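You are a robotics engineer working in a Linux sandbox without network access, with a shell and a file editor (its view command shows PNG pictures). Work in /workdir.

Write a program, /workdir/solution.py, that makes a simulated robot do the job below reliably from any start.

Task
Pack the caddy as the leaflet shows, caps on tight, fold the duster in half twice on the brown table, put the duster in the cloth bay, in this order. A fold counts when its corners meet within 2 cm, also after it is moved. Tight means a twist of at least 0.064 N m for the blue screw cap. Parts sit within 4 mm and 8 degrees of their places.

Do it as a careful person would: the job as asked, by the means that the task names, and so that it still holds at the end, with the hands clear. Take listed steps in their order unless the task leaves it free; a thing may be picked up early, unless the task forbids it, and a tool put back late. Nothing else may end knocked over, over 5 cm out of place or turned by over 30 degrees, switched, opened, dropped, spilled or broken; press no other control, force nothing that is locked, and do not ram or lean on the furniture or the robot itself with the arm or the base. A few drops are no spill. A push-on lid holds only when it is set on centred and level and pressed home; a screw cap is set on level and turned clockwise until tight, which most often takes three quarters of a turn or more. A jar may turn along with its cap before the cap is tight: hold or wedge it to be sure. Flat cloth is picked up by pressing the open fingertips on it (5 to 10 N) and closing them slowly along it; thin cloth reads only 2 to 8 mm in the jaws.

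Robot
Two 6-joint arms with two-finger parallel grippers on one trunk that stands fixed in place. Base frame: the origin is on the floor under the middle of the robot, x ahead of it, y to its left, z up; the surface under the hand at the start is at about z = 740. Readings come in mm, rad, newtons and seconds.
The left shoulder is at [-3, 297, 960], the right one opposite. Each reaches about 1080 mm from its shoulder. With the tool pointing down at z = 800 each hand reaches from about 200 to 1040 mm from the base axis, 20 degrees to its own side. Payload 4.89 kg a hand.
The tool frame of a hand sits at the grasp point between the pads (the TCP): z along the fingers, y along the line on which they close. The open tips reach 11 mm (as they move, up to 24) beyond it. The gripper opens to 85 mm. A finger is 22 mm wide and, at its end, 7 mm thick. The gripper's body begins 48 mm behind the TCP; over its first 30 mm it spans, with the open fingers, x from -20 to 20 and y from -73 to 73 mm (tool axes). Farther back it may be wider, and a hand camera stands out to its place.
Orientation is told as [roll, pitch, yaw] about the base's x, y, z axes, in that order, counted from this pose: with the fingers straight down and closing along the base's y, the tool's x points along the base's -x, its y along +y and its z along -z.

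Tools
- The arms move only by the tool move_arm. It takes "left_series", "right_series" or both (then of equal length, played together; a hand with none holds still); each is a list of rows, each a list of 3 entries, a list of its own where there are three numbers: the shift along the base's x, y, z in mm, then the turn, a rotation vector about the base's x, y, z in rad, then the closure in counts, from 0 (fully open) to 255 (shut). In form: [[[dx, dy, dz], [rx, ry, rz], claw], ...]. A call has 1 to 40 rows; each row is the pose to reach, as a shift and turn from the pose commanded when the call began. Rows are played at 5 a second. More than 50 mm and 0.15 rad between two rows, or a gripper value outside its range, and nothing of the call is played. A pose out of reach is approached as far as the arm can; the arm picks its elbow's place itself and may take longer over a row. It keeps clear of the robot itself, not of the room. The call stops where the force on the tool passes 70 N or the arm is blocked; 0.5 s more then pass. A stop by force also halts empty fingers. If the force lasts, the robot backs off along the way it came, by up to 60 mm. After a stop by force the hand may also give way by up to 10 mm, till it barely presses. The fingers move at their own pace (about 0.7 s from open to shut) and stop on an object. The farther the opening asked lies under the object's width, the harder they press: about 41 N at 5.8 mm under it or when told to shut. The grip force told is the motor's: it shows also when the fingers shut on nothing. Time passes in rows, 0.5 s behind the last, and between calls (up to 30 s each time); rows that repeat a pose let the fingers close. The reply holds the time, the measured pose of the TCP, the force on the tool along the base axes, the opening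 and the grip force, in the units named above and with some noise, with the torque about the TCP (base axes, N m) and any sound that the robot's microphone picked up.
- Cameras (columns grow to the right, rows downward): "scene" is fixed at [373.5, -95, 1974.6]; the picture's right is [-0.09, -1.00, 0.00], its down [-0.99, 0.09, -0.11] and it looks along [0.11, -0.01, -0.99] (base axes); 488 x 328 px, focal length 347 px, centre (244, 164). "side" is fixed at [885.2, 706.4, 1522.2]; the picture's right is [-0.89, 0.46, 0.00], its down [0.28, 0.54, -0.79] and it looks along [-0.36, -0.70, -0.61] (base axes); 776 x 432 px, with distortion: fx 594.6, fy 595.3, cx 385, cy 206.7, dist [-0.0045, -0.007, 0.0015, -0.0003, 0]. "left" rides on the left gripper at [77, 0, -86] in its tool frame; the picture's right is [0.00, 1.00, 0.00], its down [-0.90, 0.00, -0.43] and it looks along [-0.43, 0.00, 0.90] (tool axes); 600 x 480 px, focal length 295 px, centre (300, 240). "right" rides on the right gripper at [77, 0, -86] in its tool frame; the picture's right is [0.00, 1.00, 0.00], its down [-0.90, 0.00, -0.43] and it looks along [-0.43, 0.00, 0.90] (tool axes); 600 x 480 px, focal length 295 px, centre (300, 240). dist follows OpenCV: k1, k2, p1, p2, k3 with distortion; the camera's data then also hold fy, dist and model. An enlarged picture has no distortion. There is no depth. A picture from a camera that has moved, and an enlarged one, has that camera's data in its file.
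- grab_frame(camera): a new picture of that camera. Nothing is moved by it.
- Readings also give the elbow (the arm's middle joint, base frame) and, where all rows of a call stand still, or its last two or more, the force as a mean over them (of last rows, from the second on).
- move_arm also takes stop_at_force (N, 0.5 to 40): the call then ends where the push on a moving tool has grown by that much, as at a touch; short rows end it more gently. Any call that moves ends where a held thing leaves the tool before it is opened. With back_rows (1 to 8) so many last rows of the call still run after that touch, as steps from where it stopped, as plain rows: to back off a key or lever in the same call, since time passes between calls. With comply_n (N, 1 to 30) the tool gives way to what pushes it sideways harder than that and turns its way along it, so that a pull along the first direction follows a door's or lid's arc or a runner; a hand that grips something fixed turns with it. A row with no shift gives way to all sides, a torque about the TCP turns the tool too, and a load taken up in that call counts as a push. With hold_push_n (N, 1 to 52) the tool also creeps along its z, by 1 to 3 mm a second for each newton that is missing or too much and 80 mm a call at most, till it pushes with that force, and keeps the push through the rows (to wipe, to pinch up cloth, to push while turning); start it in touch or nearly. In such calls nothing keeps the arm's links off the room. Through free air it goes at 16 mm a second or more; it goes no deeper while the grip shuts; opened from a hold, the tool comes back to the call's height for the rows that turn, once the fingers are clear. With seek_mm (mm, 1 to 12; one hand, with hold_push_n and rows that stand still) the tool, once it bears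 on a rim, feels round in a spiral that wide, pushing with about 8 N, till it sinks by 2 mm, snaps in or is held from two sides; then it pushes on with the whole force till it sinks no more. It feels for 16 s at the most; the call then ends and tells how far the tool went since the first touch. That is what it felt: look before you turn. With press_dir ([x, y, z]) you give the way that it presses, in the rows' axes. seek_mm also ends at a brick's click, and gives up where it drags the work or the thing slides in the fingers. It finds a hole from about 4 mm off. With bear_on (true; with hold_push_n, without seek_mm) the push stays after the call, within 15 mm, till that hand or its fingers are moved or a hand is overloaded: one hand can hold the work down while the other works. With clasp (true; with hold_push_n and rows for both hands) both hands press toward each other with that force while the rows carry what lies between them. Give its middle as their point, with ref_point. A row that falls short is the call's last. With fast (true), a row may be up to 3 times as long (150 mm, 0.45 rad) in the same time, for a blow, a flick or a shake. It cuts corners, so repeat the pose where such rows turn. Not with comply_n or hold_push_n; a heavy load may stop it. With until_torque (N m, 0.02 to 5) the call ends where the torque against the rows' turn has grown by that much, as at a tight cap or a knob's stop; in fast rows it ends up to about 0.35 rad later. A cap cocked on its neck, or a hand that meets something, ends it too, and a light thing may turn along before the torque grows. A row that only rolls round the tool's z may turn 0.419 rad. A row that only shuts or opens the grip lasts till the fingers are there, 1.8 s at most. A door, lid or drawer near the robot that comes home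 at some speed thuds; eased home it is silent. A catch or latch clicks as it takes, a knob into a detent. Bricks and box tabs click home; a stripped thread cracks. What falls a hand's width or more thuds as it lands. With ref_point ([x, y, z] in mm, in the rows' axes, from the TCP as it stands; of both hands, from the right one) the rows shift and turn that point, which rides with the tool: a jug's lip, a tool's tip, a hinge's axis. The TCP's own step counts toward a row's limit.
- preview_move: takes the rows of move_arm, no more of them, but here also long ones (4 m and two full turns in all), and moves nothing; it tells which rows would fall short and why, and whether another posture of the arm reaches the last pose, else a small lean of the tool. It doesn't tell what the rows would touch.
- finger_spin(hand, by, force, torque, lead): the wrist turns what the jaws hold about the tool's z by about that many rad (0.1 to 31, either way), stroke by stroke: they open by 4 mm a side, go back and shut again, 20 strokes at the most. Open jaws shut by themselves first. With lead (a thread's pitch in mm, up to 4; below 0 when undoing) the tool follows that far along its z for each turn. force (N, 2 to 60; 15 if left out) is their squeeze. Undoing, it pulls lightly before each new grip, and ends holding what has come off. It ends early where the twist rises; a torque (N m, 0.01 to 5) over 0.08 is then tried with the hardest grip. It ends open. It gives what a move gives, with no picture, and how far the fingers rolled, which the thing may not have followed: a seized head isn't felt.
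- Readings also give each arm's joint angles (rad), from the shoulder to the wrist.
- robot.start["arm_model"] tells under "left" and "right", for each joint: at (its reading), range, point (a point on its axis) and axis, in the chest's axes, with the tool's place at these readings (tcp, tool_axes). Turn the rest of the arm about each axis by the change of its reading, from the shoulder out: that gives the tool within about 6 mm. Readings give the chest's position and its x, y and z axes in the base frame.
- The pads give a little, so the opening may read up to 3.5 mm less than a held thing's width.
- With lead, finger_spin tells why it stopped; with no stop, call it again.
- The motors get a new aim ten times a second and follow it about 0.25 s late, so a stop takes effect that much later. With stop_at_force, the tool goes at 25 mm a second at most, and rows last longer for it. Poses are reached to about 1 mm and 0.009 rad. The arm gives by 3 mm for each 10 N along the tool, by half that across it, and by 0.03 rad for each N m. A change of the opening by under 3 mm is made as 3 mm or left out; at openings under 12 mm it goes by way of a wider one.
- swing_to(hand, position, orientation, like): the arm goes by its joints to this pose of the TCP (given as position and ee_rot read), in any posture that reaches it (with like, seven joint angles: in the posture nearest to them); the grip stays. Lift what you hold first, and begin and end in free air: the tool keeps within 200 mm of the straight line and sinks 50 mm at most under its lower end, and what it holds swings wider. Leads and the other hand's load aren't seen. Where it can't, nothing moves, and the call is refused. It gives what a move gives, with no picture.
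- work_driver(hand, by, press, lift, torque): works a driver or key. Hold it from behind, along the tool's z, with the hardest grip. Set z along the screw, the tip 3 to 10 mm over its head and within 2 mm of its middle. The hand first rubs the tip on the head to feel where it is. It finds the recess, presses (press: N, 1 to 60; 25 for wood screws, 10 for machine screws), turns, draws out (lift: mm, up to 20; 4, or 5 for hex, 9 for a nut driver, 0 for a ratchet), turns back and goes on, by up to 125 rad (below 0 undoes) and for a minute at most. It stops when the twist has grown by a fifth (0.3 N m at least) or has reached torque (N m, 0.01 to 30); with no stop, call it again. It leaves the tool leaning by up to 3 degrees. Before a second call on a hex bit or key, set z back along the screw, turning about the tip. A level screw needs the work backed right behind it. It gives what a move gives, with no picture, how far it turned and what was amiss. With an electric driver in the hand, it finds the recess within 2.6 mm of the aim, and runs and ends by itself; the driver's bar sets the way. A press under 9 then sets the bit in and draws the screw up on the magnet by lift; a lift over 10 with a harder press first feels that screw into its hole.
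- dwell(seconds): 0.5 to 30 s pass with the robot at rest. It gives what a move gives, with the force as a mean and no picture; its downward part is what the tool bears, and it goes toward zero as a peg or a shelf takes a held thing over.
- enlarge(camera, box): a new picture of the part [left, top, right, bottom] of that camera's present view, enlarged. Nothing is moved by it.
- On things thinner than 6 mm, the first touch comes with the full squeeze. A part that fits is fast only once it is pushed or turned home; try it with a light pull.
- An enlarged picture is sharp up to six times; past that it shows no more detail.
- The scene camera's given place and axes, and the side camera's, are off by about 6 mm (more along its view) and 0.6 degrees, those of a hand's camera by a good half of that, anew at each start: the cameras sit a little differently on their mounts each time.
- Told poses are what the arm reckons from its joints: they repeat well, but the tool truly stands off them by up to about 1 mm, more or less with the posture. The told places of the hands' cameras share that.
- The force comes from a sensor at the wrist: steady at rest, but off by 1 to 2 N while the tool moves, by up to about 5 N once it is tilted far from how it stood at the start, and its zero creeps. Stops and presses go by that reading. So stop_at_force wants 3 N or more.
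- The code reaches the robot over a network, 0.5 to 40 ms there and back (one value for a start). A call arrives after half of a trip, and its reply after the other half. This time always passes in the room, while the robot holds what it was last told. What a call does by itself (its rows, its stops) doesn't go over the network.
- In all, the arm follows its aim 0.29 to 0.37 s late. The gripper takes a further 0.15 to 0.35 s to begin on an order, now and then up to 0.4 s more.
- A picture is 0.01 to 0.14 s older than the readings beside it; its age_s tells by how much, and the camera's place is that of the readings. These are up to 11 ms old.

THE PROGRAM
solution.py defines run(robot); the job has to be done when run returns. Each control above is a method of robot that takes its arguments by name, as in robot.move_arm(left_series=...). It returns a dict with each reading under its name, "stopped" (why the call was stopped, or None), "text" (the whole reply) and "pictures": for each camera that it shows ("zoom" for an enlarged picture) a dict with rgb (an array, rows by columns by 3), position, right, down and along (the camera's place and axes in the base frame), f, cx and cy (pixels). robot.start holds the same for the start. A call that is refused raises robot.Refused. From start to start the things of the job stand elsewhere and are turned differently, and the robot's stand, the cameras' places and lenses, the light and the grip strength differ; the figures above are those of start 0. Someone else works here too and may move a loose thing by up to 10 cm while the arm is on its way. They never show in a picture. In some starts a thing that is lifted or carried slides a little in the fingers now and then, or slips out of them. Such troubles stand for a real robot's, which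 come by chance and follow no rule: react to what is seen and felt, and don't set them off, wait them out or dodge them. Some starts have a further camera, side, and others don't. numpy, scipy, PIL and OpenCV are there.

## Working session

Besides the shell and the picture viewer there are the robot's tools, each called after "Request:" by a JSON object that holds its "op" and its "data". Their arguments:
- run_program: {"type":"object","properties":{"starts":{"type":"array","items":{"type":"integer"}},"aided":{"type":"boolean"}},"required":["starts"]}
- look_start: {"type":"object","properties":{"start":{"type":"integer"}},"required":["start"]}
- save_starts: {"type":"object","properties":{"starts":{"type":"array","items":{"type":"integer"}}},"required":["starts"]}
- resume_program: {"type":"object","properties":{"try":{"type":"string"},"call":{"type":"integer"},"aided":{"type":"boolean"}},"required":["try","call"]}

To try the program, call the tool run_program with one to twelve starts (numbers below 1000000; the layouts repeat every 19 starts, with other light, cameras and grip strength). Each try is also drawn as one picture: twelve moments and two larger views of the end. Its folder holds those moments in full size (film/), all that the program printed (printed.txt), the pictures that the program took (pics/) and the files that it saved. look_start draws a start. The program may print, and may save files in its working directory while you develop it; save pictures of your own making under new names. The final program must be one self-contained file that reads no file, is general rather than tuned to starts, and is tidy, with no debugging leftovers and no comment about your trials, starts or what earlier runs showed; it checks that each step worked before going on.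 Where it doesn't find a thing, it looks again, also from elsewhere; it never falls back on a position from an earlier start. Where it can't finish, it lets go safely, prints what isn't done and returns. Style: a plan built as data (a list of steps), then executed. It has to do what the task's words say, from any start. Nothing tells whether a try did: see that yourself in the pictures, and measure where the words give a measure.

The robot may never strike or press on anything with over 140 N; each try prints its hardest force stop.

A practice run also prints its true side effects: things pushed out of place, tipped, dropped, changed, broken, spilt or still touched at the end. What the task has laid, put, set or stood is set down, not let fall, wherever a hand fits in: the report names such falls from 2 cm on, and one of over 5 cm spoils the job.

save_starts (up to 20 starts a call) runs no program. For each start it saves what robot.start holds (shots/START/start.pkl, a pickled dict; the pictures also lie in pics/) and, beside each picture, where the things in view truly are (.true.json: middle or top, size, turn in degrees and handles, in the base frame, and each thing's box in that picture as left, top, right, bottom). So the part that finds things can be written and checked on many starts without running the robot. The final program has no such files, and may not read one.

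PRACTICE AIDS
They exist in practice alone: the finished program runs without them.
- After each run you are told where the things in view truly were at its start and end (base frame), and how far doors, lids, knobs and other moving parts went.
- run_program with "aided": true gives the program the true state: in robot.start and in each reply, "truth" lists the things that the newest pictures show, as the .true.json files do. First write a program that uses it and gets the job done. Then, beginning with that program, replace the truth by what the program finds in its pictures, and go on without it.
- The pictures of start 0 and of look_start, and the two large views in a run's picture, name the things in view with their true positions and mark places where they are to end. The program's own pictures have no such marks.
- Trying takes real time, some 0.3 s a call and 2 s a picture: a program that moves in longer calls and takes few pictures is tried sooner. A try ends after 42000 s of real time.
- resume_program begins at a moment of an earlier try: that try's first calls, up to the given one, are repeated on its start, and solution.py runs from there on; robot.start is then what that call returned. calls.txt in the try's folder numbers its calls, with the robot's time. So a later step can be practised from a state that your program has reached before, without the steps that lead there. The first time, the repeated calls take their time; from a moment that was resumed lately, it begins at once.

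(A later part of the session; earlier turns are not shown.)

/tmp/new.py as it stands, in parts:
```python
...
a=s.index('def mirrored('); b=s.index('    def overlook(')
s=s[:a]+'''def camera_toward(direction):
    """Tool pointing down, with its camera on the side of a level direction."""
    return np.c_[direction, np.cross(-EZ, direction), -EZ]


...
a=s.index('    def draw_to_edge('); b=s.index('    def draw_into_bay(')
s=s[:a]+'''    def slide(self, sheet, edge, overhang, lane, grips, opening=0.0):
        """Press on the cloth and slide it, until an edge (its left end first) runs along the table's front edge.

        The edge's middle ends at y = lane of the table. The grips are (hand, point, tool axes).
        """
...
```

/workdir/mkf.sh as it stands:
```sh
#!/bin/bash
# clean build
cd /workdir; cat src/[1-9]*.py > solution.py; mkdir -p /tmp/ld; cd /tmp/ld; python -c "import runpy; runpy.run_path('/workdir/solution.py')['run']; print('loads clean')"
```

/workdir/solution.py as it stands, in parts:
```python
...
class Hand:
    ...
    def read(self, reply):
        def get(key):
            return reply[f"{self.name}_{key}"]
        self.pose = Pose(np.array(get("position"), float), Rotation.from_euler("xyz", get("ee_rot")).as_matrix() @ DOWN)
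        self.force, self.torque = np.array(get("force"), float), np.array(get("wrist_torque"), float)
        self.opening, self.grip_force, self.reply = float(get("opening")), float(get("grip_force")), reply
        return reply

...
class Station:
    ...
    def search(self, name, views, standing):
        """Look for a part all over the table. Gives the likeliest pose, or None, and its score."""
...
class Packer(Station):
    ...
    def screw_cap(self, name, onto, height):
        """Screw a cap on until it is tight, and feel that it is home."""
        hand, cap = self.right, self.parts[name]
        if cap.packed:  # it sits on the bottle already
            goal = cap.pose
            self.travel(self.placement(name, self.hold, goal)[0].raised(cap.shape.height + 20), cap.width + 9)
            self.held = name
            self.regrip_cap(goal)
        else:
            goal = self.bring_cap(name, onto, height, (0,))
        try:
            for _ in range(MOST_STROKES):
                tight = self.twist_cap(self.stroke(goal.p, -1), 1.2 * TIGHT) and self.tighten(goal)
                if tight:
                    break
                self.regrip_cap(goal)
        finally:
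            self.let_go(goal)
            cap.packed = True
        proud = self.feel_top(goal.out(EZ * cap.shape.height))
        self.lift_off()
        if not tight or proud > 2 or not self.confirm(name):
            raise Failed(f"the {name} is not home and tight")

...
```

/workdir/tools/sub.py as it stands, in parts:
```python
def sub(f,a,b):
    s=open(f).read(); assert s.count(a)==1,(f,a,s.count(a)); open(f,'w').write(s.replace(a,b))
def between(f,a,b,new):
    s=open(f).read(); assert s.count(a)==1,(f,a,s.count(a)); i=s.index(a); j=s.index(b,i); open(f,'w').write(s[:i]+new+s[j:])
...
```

```bash
cd /workdir; python - <<'E'
exec(open('/workdir/tools/sub.py').read())
between(D,'SIDE = 323.0','\n\n@dataclass','''SIDE = 323.0                          # of the open duster
PRESS = 7.0                           # of the fingertips on the cloth
OVERHANG = 19.5                       # the duster is slid this far over the table's edge, so that a finger gets under its corners
LAST_OVERHANG = 24.0                  # likewise with four layers, some of which end short of the others
HOOK_BITE = 25.0                      # this much of a corner lies on the lower finger
LAST_BITE = 31.0                      # likewise with four layers
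CLOTH_FELT = 1.2                      # jaws that are told to shut read more than this with cloth in them
LAY_TILT = 50.0                       # of the tool, when it lays a corner down from the side
FIRST_FOLD_SHORT = (39.5, 60.5)       # the left and the right pinch open this far short of the near edge, as the hem unrolls
SECOND_FOLD_END = (-19.0, 6.0, 13.0)  # where the held corners come down, from their places; let go, they drop outward
SMOOTHING = (22.0, 20.0)              # the left and the right one are then drawn on by this much, which takes out the slack
MID_ARC = 20                          # of the second fold's 32 poses: from this one the far end shows
TOW_HEIGHT = 70.0                     # of the held corners on their way to the bay
TOW_END = (40.0, -68.0, 14.0)         # where they are let go, from the middle of the bay's floor
''')
E
sed -n 1,24p src/70_duster.py; cat tools/sub.py
./mkf.sh
cat > tools/unused.py <<'E'
import ast,re,sys,collections
s=open('/workdir/solution.py').read(); t=ast.parse(s)
cnt=collections.Counter(re.findall(r'[A-Za-z_]\w*',s))
for n in ast.walk(t):
    if isinstance(n,(ast.FunctionDef,ast.ClassDef)) and cnt[n.name]<2 and not n.name.startswith('__'): print('def',n.name)
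    if isinstance(n,ast.Name) and isinstance(n.ctx,ast.Store) and cnt[n.id]<2: print('name',n.id,n.lineno)
    if isinstance(n,ast.Attribute) and isinstance(n.ctx,ast.Store) and cnt[n.attr]<2: print('attr',n.attr,n.lineno)
for f in ast.walk(t):
    if isinstance(f,ast.FunctionDef):
        loads={n.id for n in ast.walk(f) if isinstance(n,ast.Name) and isinstance(n.ctx,ast.Load)}
        stores={n.id for n in ast.walk(f) if isinstance(n,ast.Name) and isinstance(n.ctx,ast.Store)}|{a.arg for a in f.args.args}
        u=stores-loads-{'_','self','cls'}
        if u: print('local',f.name,u)
attrs_load={n.attr for n in ast.walk(t) if isinstance(n,ast.Attribute) and isinstance(n.ctx,ast.Load)}
print('attrs never read',{n.attr for n in ast.walk(t) if isinstance(n,ast.Attribute) and isinstance(n.ctx,ast.Store)}-attrs_load)
print('longest line',max(map(len,s.split('\n'))), 'lines', s.count('\n'))
print([l for l in s.split('\n') if re.search(r'open\(|pickle|truth|imwrite|start \d|TODO|debug',l)])
E
python tools/unused.py
```

```text
# -------------------------------------------------------------------------------------- duster

SIDE = 323.0                          # of the open duster
PRESS = 7.0                           # of the fingertips on the cloth
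OVERHANG = 19.5                       # the duster is slid this far over the table's edge, so that a finger gets under its corners
LAST_OVERHANG = 24.0                  # likewise with four layers, some of which end short of the others
HOOK_BITE = 25.0                      # this much of a corner lies on the lower finger
LAST_BITE = 31.0                      # likewise with four layers
CLOTH_FELT = 1.2                      # jaws that are told to shut read more than this with cloth in them
LAY_TILT = 50.0                       # of the tool, when it lays a corner down from the side
FIRST_FOLD_SHORT = (39.5, 60.5)       # the left and the right pinch open this far short of the near edge, as the hem unrolls
SECOND_FOLD_END = (-19.0, 6.0, 13.0)  # where the held corners come down, from their places; let go, they drop outward
SMOOTHING = (22.0, 20.0)              # the left and the right one are then drawn on by this much, which takes out the slack
MID_ARC = 20                          # of the second fold's 32 poses: from this one the far end shows
TOW_HEIGHT = 70.0                     # of the held corners on their way to the bay
TOW_END = (40.0, -68.0, 14.0)         # where they are let go, from the middle of the bay's floor


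@dataclass
class Sheet:
    """The duster as seen from above: its outline on the table, and its four outermost corners."""
    view: View
def sub(f,a,b):
    s=open(f).read(); assert s.count(a)==1,(f,a,s.count(a)); open(f,'w').write(s.replace(a,b))
def between(f,a,b,new):
    s=open(f).read(); assert s.count(a)==1,(f,a,s.count(a)); i=s.index(a); j=s.index(b,i); open(f,'w').write(s[:i]+new+s[j:])
B,H,V,M,S,P,D,L=['/workdir/src/'+x+'.py' for x in ('10_base','20_shapes','30_vision','40_motion','50_station','60_packing','70_duster','90_plan')]
loads clean
local spot_caddy {'count'}
local search {'row'}
local screw_cap {'hand'}
attrs never read {'torque'}
longest line 136 lines 2150
[]
```

```bash
cd /workdir; cat src/50_station.py
```

```text
# ------------------------------------------------------------------------- what is where, and room

WALL_GAP = 8.0          # between the table's right edge and the wall
LEAFLET_SLOPE = 0.35    # the leaflet stands behind the caddy and leans back by this much
LEAFLET_HEIGHT = 270.0
REST_HEIGHT = 19.0      # axis of a brush on the brush rest
REST_MIDDLE = 55.0      # from a brush's end to the middle between the rest's two cradles
SURE, LIKELY = 0.5, 0.3 # scores of a part that is found
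ROOMY = 10.0            # clearance beyond this is worth nothing more
#                    point looked at (caddy frame), distance, yaw, lean
CALIBRATION_VIEWS = [((0, -60, 24), 290, 0, 0), ((0, -60, 24), 240, -150, 10), ((0, -100, 24), 230, -90, -25),
                     ((0, -60, 24), 220, 0, -20), ((0, -100, 24), 230, 90, 30), ((-60, 100, 24), 350, 0, 0)]
SURVEY_VIEWS = [((-150, -70, 0), 380, 0, 5), ((-150, 190, 0), 380, 0, 5), ((-150, -60, 0), 360, -90, -10),
                ((-40, -60, 0), 400, 0, 10), ((-100, 330, 0), 420, 0, 0), ((-200, 60, 0), 330, 60, 15)]
CADDY_VIEWS = [((0, -20, 24), 400, 0, 10), ((0, 40, 24), 400, 60, 15)]


class Station:
    """Both hands, and what is known of the table and the things on it."""

    def __init__(self, robot):
        self.robot = robot
        self.left, self.right = Hand(robot, "left"), Hand(robot, "right")
        self.parts = make_parts()
        self.caddy = None
        self.table = None               # a frame on the table, where the caddy first stood
        self.wall = -CADDY.HALF_Y - 60  # the wall's y in that frame, until it is measured
        self.front, self.far_end = -CADDY.HALF_X - 230, 600.0  # the table's front and left edges, likewise
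        self.back = CADDY.HALF_X + 4    # the leaflet's foot is at least this far back

    @property
    def table_z(self):
        return self.table.p[2]

    def things(self, but=()):
        return [(p.shape, p.pose) for name, p in self.parts.items() if p.pose is not None and name not in but]

    def screens(self, pose, *but):
        """The things that may hide something at a pose."""
        return [(s, p) for s, p in self.things(but) + [(CADDY, self.caddy)] if norm((p.p - pose.p)[:2]) < 260]

    def on_table(self, points, margin):
        u, v, _ = np.moveaxis(self.table.into(points), -1, 0)
        return (u > self.front + margin) & (v > self.wall + WALL_GAP + margin) & (v < self.far_end - margin)

    def on_floor(self, points):
        """The places on the table or the caddy that lie under points."""
        return points * (1, 1, 0) + np.multiply.outer(self.table_z + CADDY.floor(self.caddy.into(points)), EZ)

    def room_distance(self, points):
        """Distance of points from the wall and from the space that the leaflet may take."""
        u, v, h = np.moveaxis(self.table.into(points), -1, 0)
        face = (self.back + LEAFLET_SLOPE * np.minimum(h, LEAFLET_HEIGHT) - u) * 0.94
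        return np.minimum(v - self.wall, np.maximum(face, np.maximum(h - LEAFLET_HEIGHT, v - 350)))

    def distance(self, points, but=()):
        nearest = np.minimum(self.room_distance(points), CADDY.distance(self.caddy.into(points)))
        for shape, pose in self.things(but):
            nearest = np.minimum(nearest, shape.distance(pose.into(points)))
        return nearest

    def clearance(self, hand, poses, opening, but=(), load=None):
        """Free room round the hand, its arm and its load (points in the tool frame) at each pose."""
        p, R = np.array([x.p for x in poses]), np.array([x.R for x in poses])

        def placed(points):
            return p[:, None] + np.einsum("nij,kj->nki", R, points)

        fingers = finger_points(opening) if load is None else np.vstack([finger_points(opening), load])
        balls = gripper_balls(opening)
        centres = placed(balls[:, :3])
        body = np.minimum(self.distance(centres, but), centres[..., 2] - self.table_z) - balls[:, 3]
        arm, _, easy = hand.posture(p, R)
        arm = np.minimum(self.distance(arm, but), arm[..., 2] - self.table_z - 80) - ARM_RADIUS
        tips = self.distance(placed(fingers), but) + 2
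        return np.where(easy, np.minimum(np.minimum(tips.min(axis=1), body.min(axis=1)), arm.min(axis=1)), -99.0)

    def route(self, hand, start, goal, opening, load=None, least_rise=0.0):
        """Corners of a way from start to goal: up, across at the least height that is free, and down."""
        other, away = self.left if hand is self.right else self.right, self.table.R[:, 1]

        def room_at(poses):
            return np.minimum(self.clearance(hand, poses, opening, load=load), hand.gap_to(other, poses, opening) - 10)

        ends = min(room_at([start, goal]).min(), 14.0)
        low, high = sorted((start.p[2], goal.p[2]))
        levels = [(high + least_rise + rise, rise) for rise in (0, 25, 50, 80, 120, 160)]
        levels += [(z, 400 + high - z) for z in np.arange(high - 50, max(low + least_rise, self.table_z + 170), -50)]
        best, best_room = None, -np.inf
        ways = itertools.product(levels, (0, 50, 110, 180), (False, True))
        for (z, _), aside, upright in sorted(ways, key=lambda way: way[0][1] + way[1] + 170 * way[2]):
            up, over = (x.raised(z - x.p[2]) for x in (start, goal))
            detour = [Pose(x.p + away * aside, swing(x.axis, -EZ) @ x.R if upright else x.R) for x in (up, over)]
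            corners = [up, *detour, over, goal]
            across = [x for a, b in zip(corners[:3], corners[1:4]) for x in hand.path(a, b, 20.0)]
            from_end = np.min([[norm(x.p - e.p) + 150 * norm(rotvec(x.R @ e.R.T)) for x in across] for e in (up, over)], axis=0)
            room = (room_at(across) - np.minimum(14.0, ends - 1 + from_end / 10)).min()
            if room > best_room:
                best, best_room = corners, room
            if room >= 0:
                break
        if best_room < -9:
            raise Failed("no free way for the hand")
        return [b for a, b in zip([start] + best, best) if norm(a.p - b.p) + 100 * norm(a.R - b.R) > 0.5] or [goal]

    def travel(self, goal, opening=None, hand=None, rest=2):
        """Take an empty hand to a pose."""
        hand = hand or self.right
        stopped = hand.go(*self.route(hand, hand.pose, goal, max(hand.opening, opening or 0)), opening=opening, rest=rest, step=45)
        if stopped:
            raise Failed(f"the {hand.name} hand did not get there: {stopped}")

    def viewpoint(self, target, distance, yaw, lean):
        """A pose of the right hand, clear of the room, whose camera has the target above the fingers."""
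        R = self.table.R @ tool_axes(yaw, lean)
        eye = target - distance * R @ CAMERA_ON_HAND.R @ unit([0, -0.17, 1])
        pose = Pose(eye - R @ CAMERA_ON_HAND.p, R)
        pose = pose.raised(max(0.0, self.table_z + 175 - pose.p[2]))
        shifts = sorted(itertools.product((0, -40, -80, -130, 50), range(0, 150, 20), (0, 30, 60)), key=norm)
        poses = [pose.shifted(self.table.R @ s) for s in shifts]
        room = self.clearance(self.right, poses, 85.0)
        return poses[int(np.argmax(np.minimum(room, 15)))]

    def look_from(self, target, distance, yaw, lean):
        self.travel(self.viewpoint(self.table.out(target), distance, yaw, lean), opening=85)
        return self.right.look()

    # ---- the caddy and the table

    def spot_caddy(self, pictures):
        """The caddy's rough pose from the first picture that shows all of it."""
        for picture in pictures:
            view = View(picture)
            count, labels, stats, _ = cv2.connectedComponentsWithStats(view.mask("teal").astype(np.uint8))
            for label in 1 + np.argsort(-stats[1:, cv2.CC_STAT_AREA])[:3]:
                mask = cv2.morphologyEx((labels == label).astype(np.uint8), cv2.MORPH_OPEN, np.ones((3, 3), np.uint8))
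                pixels = np.argwhere(mask)[:, ::-1] + 0.5
                if len(pixels) < 200:
                    continue
                middle, size, angle = cv2.minAreaRect(view.on_level(pixels, TABLE_Z + 20)[:, :2].astype(np.float32))
                if abs(max(size) - 2 * CADDY.HALF_Y - 8) < 30 and abs(min(size) - 2 * CADDY.HALF_X - 8) < 35:
                    yaw = (angle + (90 if size[0] > size[1] else 0) + 90) % 180 - 90
                    return Pose(np.array([*middle, TABLE_Z]), turn(EZ * math.radians(yaw)))
        return None

    def park_left(self):
        hand = self.left
        high = max(hand.pose.p[2], TABLE_Z + 330)
        hand.go(hand.pose.raised(high - hand.pose.p[2]), Pose(np.array([420.0, 520.0, high]), DOWN), opening=85, step=45)

    def find_caddy(self):
        pictures = self.robot.start["pictures"]
        self.caddy = self.spot_caddy([pictures[c] for c in ("scene", "right", "side", "left") if c in pictures])
        self.park_left()
        for x, y in ((400, -380), (520, -300), (420, -150)):
            if self.caddy is None:
                self.right.go(Pose(np.array([x, y, TABLE_Z + 380]), DOWN), rest=2)
                self.caddy = self.spot_caddy([self.robot.grab_frame(camera=c)["pictures"][c] for c in ("right", "scene")])
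        if self.caddy is None:
            raise Failed("the caddy was not found")
        self.table = self.caddy

    def calibrate_camera(self):
        """Measure the caddy's pose and the right camera's true mount, from several sides and one touch."""
        hand, sightings, span = self.right, [], 28
        deck = [(x, y, CADDY.DECK_Z) for x in (-CADDY.HALF_X, CADDY.HALF_X) for y in (-CADDY.HALF_Y, CADDY.DIVIDE_Y)]
        for target, *where in CALIBRATION_VIEWS:
            self.travel(self.viewpoint(self.caddy.out(target), *where), opening=85, rest=4)
            view = hand.look_at(self.caddy.out(deck), span)
            middle = self.caddy.out(np.mean(deck, axis=0))
            pose, _ = fit([view], CADDY, self.caddy, [slide(EX, span), slide(EY, span), tip(EZ, span / 7)], pivot=middle)
            pose, quality = fit([view], CADDY, pose, [slide(EX, 3), slide(EY, 3), slide(EZ, 6), tip(EZ, 0, 2),
                                                     tip(EX, 0, 1), tip(EY, 0, 1)], pivot=middle)
            if quality > 0.45:
                sightings.append((view, *edge_matches(view, CADDY, pose)))
                hand.mount, self.caddy, _ = calibrate(sightings, self.caddy)
                self.table, span = self.caddy, 14
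        if len(sightings) < 3:
            raise Failed("the caddy could not be measured")
        spot = self.caddy @ Pose(CADDY.BARE_DECK + EZ * (finger_reach(0) + 7), DOWN)
        self.travel(spot.raised(40), opening=0, rest=0)
        hand.go(spot, step=20)
        touched = hand.creep(-14 * EZ, 1.0, 3.5)
        deck_z = hand.pose.p[2] - finger_reach(0) if touched else None
        hand.go(spot.raised(60))
        hand.mount, self.caddy, misfit = calibrate(sightings, self.caddy, deck_z)
        self.table = self.caddy
        if misfit > 1.0:
            raise Failed("the views of the caddy disagree")

    def follow_caddy(self, pose):
        """Take a new pose of the caddy, and of what stands in it."""
        for part in self.parts.values():
            if part.packed:
                part.pose = pose @ self.caddy.inverse() @ part.pose
        self.caddy = pose

    def caddy_in_place(self, view, others):
        """Whether the caddy's floor shows in a picture where it should."""
        points = self.caddy.out(CADDY.TOP)
        seen = view.sees(points, others)
        return seen.sum() < 10 or view.shows("teal", points[seen]).mean() > 0.8

    def find_caddy_again(self):
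        """Measure the caddy anew from above, after it has been moved."""
        for where in CADDY_VIEWS:
            self.travel(self.viewpoint(self.table.out(where[0]), *where[1:]))
            view, best = self.right.look(), (self.caddy, 0.0)
            shifts = np.array([(x, y, 0.0) for x in range(-130, 131, 6) for y in range(-130, 131, 6)])
            for angle in (0, -8, 8, -16, 16):
                start = Pose(self.caddy.p, turn(EZ * math.radians(angle)) @ self.caddy.R)
                cover = view.shows("teal", start.out(CADDY.TOP) + shifts[:, None]).mean(axis=1)
                freedoms = [slide(EX, 14), slide(EY, 14), tip(EZ, 5)]
                best = max(best, fit([view], CADDY, start.shifted(shifts[np.argmax(cover)]), freedoms), key=second)
            if best[1] > 0.45:
                return self.follow_caddy(best[0])
        raise Failed("the caddy was not found")

    def table_edge(self, views, us, vs, axis):
        """Where the brown ends in a grid of places, along us (axis 0) or vs (axis 1)."""
        points = self.table.out(np.stack(np.broadcast_arrays(us[:, None], vs, 0.0), axis=-1))
        votes = sum((view.sees(points) & ~view.shows("yellow", points)) * (view.shows("brown", points) - 0.3) for view in views)
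        return (us, vs)[axis][np.argmax(np.cumsum(votes.sum(axis=1 - axis)))]

    def measure_table(self, views):
        """Find the table's front edge and its right edge, behind which the wall stands."""
        self.front = self.table_edge(views, np.arange(-CADDY.HALF_X - 30, -420, -1.0), np.arange(-200.0, 300, 10), 0)
        across = np.arange(-CADDY.HALF_Y - 30, -380, -1.0)
        self.wall = self.table_edge(views, np.arange(self.front + 20, 100, 8), across, 1) - WALL_GAP

    # ---- the parts

    def postures(self, part, standing):
        """The ways a part can rest: (axes, offset of its foot from the spot on the floor under its middle)."""
        if standing:
            return [(np.eye(3), np.zeros(3))]
        shape = part.shape
        heights = [shape.radius] if part.stands else [REST_HEIGHT, part.width / 2 + 1]
        return [(frame_along(heading(a)), EZ * h - heading(a) * shape.height / 2) for a in range(0, 360, 10) for h in heights]

    def refine(self, name, views, pose, span):
        """Fit a resting part near a pose. Gives the pose and a score from its edges and colours."""
        shape, others = self.parts[name].shape, self.screens(pose, name)
        freedoms = [slide(EX, span), slide(EY, span)] + ([] if pose.upward else [tip(EZ, min(span, 6))])
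        pose, quality = fit(views, shape, pose, freedoms, others, pivot=pose.out(EZ * shape.height / 2))
        colour, shown = colour_match(views, shape, pose.p[None], pose.R, others)
        return pose, float(quality * colour[0] * min(1.0, shown[0] / 0.5))

    def search(self, name, views, standing):
        """Look for a part all over the table. Gives the likeliest pose, or None, and its score."""
        part = self.parts[name]
        shape, others = part.shape, self.things([name])
        for view in views if "slate" in shape.colours else ():  # wall, floor and gripper are as dark as the part
            points = view.on_level(view.pixels(), self.table_z)
            view.mask("slate")[~(self.on_table(points, 5) & view.sees(points))] = False
        spots = np.stack(np.broadcast_arrays(np.arange(self.front + 8, CADDY.HALF_X + 10, 4)[:, None],
                                             np.arange(self.wall + 22, self.far_end, 4), 0.0), axis=-1).reshape(-1, 3)
        spots = self.on_floor(self.table.out(spots))
        postures = self.postures(part, standing)
        middles = spots + postures[0][1] + postures[0][0][:, 2] * shape.height / 2
        girth = 0.6 * float(shape.radius_at(shape.height / 2))
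        likely = np.any([view.sees(middles) & view.shows(c, middles) for view in views for c in set(shape.skin[3])], axis=0)
        for other, pose in others:
            likely &= other.distance(pose.into(middles)) > girth
        spots = spots[likely]
        if not len(spots):
            return None, 0.0
        scores = np.array([colour_match(views, shape, spots + offset, R)[0] for R, offset in postures])
        core = np.linspace(girth, shape.height - girth, 7)[:, None] * EZ
        for row, (R, offset) in zip(scores, postures):
            row *= CADDY.distance(self.caddy.into((spots + offset)[:, None] + core @ R.T)).min(axis=1) > girth - 0.5
        heights = np.array([offset[2] for _, offset in postures])
        best = None, 0.0
        for _ in range(12):
            i, j = np.unravel_index(np.argmax(scores), scores.shape)
            if scores[i, j] < max(0.4, best[1]):
                break
            scores[np.ix_(heights == heights[i], np.linalg.norm(spots - spots[j], axis=1) < 14)] = 0
            best = max(best, self.refine(name, views, Pose(spots[j] + postures[i][1], postures[i][0]), 7), key=second)
        return best

    def survey(self):
        """Find the caddy, the wall and all the parts."""
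        self.find_caddy()
        self.calibrate_camera()
        views = [self.look_from(*where) for where in SURVEY_VIEWS[:3]]
        self.measure_table(views)
        for name, part in self.parts.items():
            pose, score = self.search(name, views, part.stands)
            part.pose = pose if score > SURE else None
        for name, part in self.parts.items():
            if part.pose is None:
                self.find_again(name)

    def find_again(self, name):
        """Look for a part from one place after another, also for one that has fallen over."""
        part, views, best = self.parts[name], [], (None, 0.0)
        part.pose = None
        for where in SURVEY_VIEWS:
            views = views[-2:] + [self.look_from(*where)]
            if len(views) > 1:
                best = max(best, *(self.search(name, views, standing) for standing in {part.stands, False}), key=second)
            if best[1] > SURE:
                break
        if best[1] < LIKELY:
            raise Failed(f"the {name} was not found")
        part.pose = best[0]

    def gone(self, view):
        """The loose parts that should show in a picture where they were, and don't."""
        names = []
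        for name, part in self.parts.items():
            if part.pose is not None and not part.packed:
                colour, shown = colour_match([view], part.shape, part.pose.p[None], part.pose.R, self.things([name]), spill=0)
                if shown[0] > 0.6 and colour[0] < 0.35:
                    names.append(name)
        return names
```

```bash
cd /workdir; python - <<'E'
exec(open('/workdir/tools/sub.py').read())
sub(S,'count, labels, stats, _ = cv2','_, labels, stats, _ = cv2')
sub(P,'''        hand, cap = self.right, self.parts[name]
        if cap.packed:''','''        cap = self.parts[name]
        if cap.packed:''')
sub(M,'''        self.force, self.torque = np.array(get("force"), float), np.array(get("wrist_torque"), float)
''','''        self.force = np.array(get("force"), float)
''')
between(S,'WALL_GAP = 8.0','#                    point looked','''WALL_GAP = 8.0           # between the table's right edge and the wall
LEAFLET_SLOPE = 0.35     # the leaflet stands behind the caddy and leans back by this much
LEAFLET_HEIGHT = 270.0
REST_HEIGHT = 19.0       # axis of a brush on the brush rest
REST_MIDDLE = 55.0       # from a brush's end to the middle between the rest's two cradles
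SURE, LIKELY = 0.5, 0.3  # scores of a part that is found
ROOMY = 10.0             # clearance beyond this is worth nothing more
''')
E
grep -n "\.torque" src/*.py dev/*.py | head; ./mkf.sh; python tools/unused.py; cp solution.py dev/clean_070.py
```

```text
dev/c2.py:10:            s=h.follow([h.pose.turned(turn(-EZ*0.05*i),goal.p) for i in range(1,4)],hold_push_n=push); log('R step Tz',h.torque[2],'hand %.0f'%yaw(h),ang())
dev/c2.py:16:                log('R   ut',ut,'STOP' if s else 'none','turned %.0f'%((y-yaw(h))%360),'Tz',h.torque[2],ang(),'z',h.pose.p[2]); st.robot.dwell(seconds=1)
dev/clean_063.py:654:        self.force, self.torque = np.array(get("force"), float), np.array(get("wrist_torque"), float)
dev/clean_063.py:1606:            twists.append(hand.torque[2] - slack)
dev/e6.py:5:        log(t,'pos',h.pose.p,'roll',h.reply['right_joint angles'][-1],'F',h.force,'T',h.torque,'bottle',b.get('centre'),b.get('yaw'),b.get('tilt'),'cap',c.get('centre'),c.get('yaw'),c.get('tilt'))
dev/pin.py:6:    st.touch_down([h],[edge+way*(W/2-out)],[turn(lean)@R],W,F); tq=h.torque@ax/max(h.force[2],1)*1000; z0=h.pose.p[2]-finger_reach(W)-st.table_z
dev/s1.py:4:    log('Y',tag,'cap',c['yaw'],'bottle',b['yaw'],'rel',(c['yaw']-b['yaw'])%360,'capz',c['centre'][2],'tilt',c['tilt'],b['tilt'],'tool',h.pose.p,'F',h.force,'Tz %.3f'%h.torque[2],'grip',h.reply['right_grip_force'],'w',h.opening,'caddy',TRUE['teal caddy']['centre'][:2])
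loads clean
local search {'row'}
attrs never read set()
longest line 136 lines 2150
[]
```

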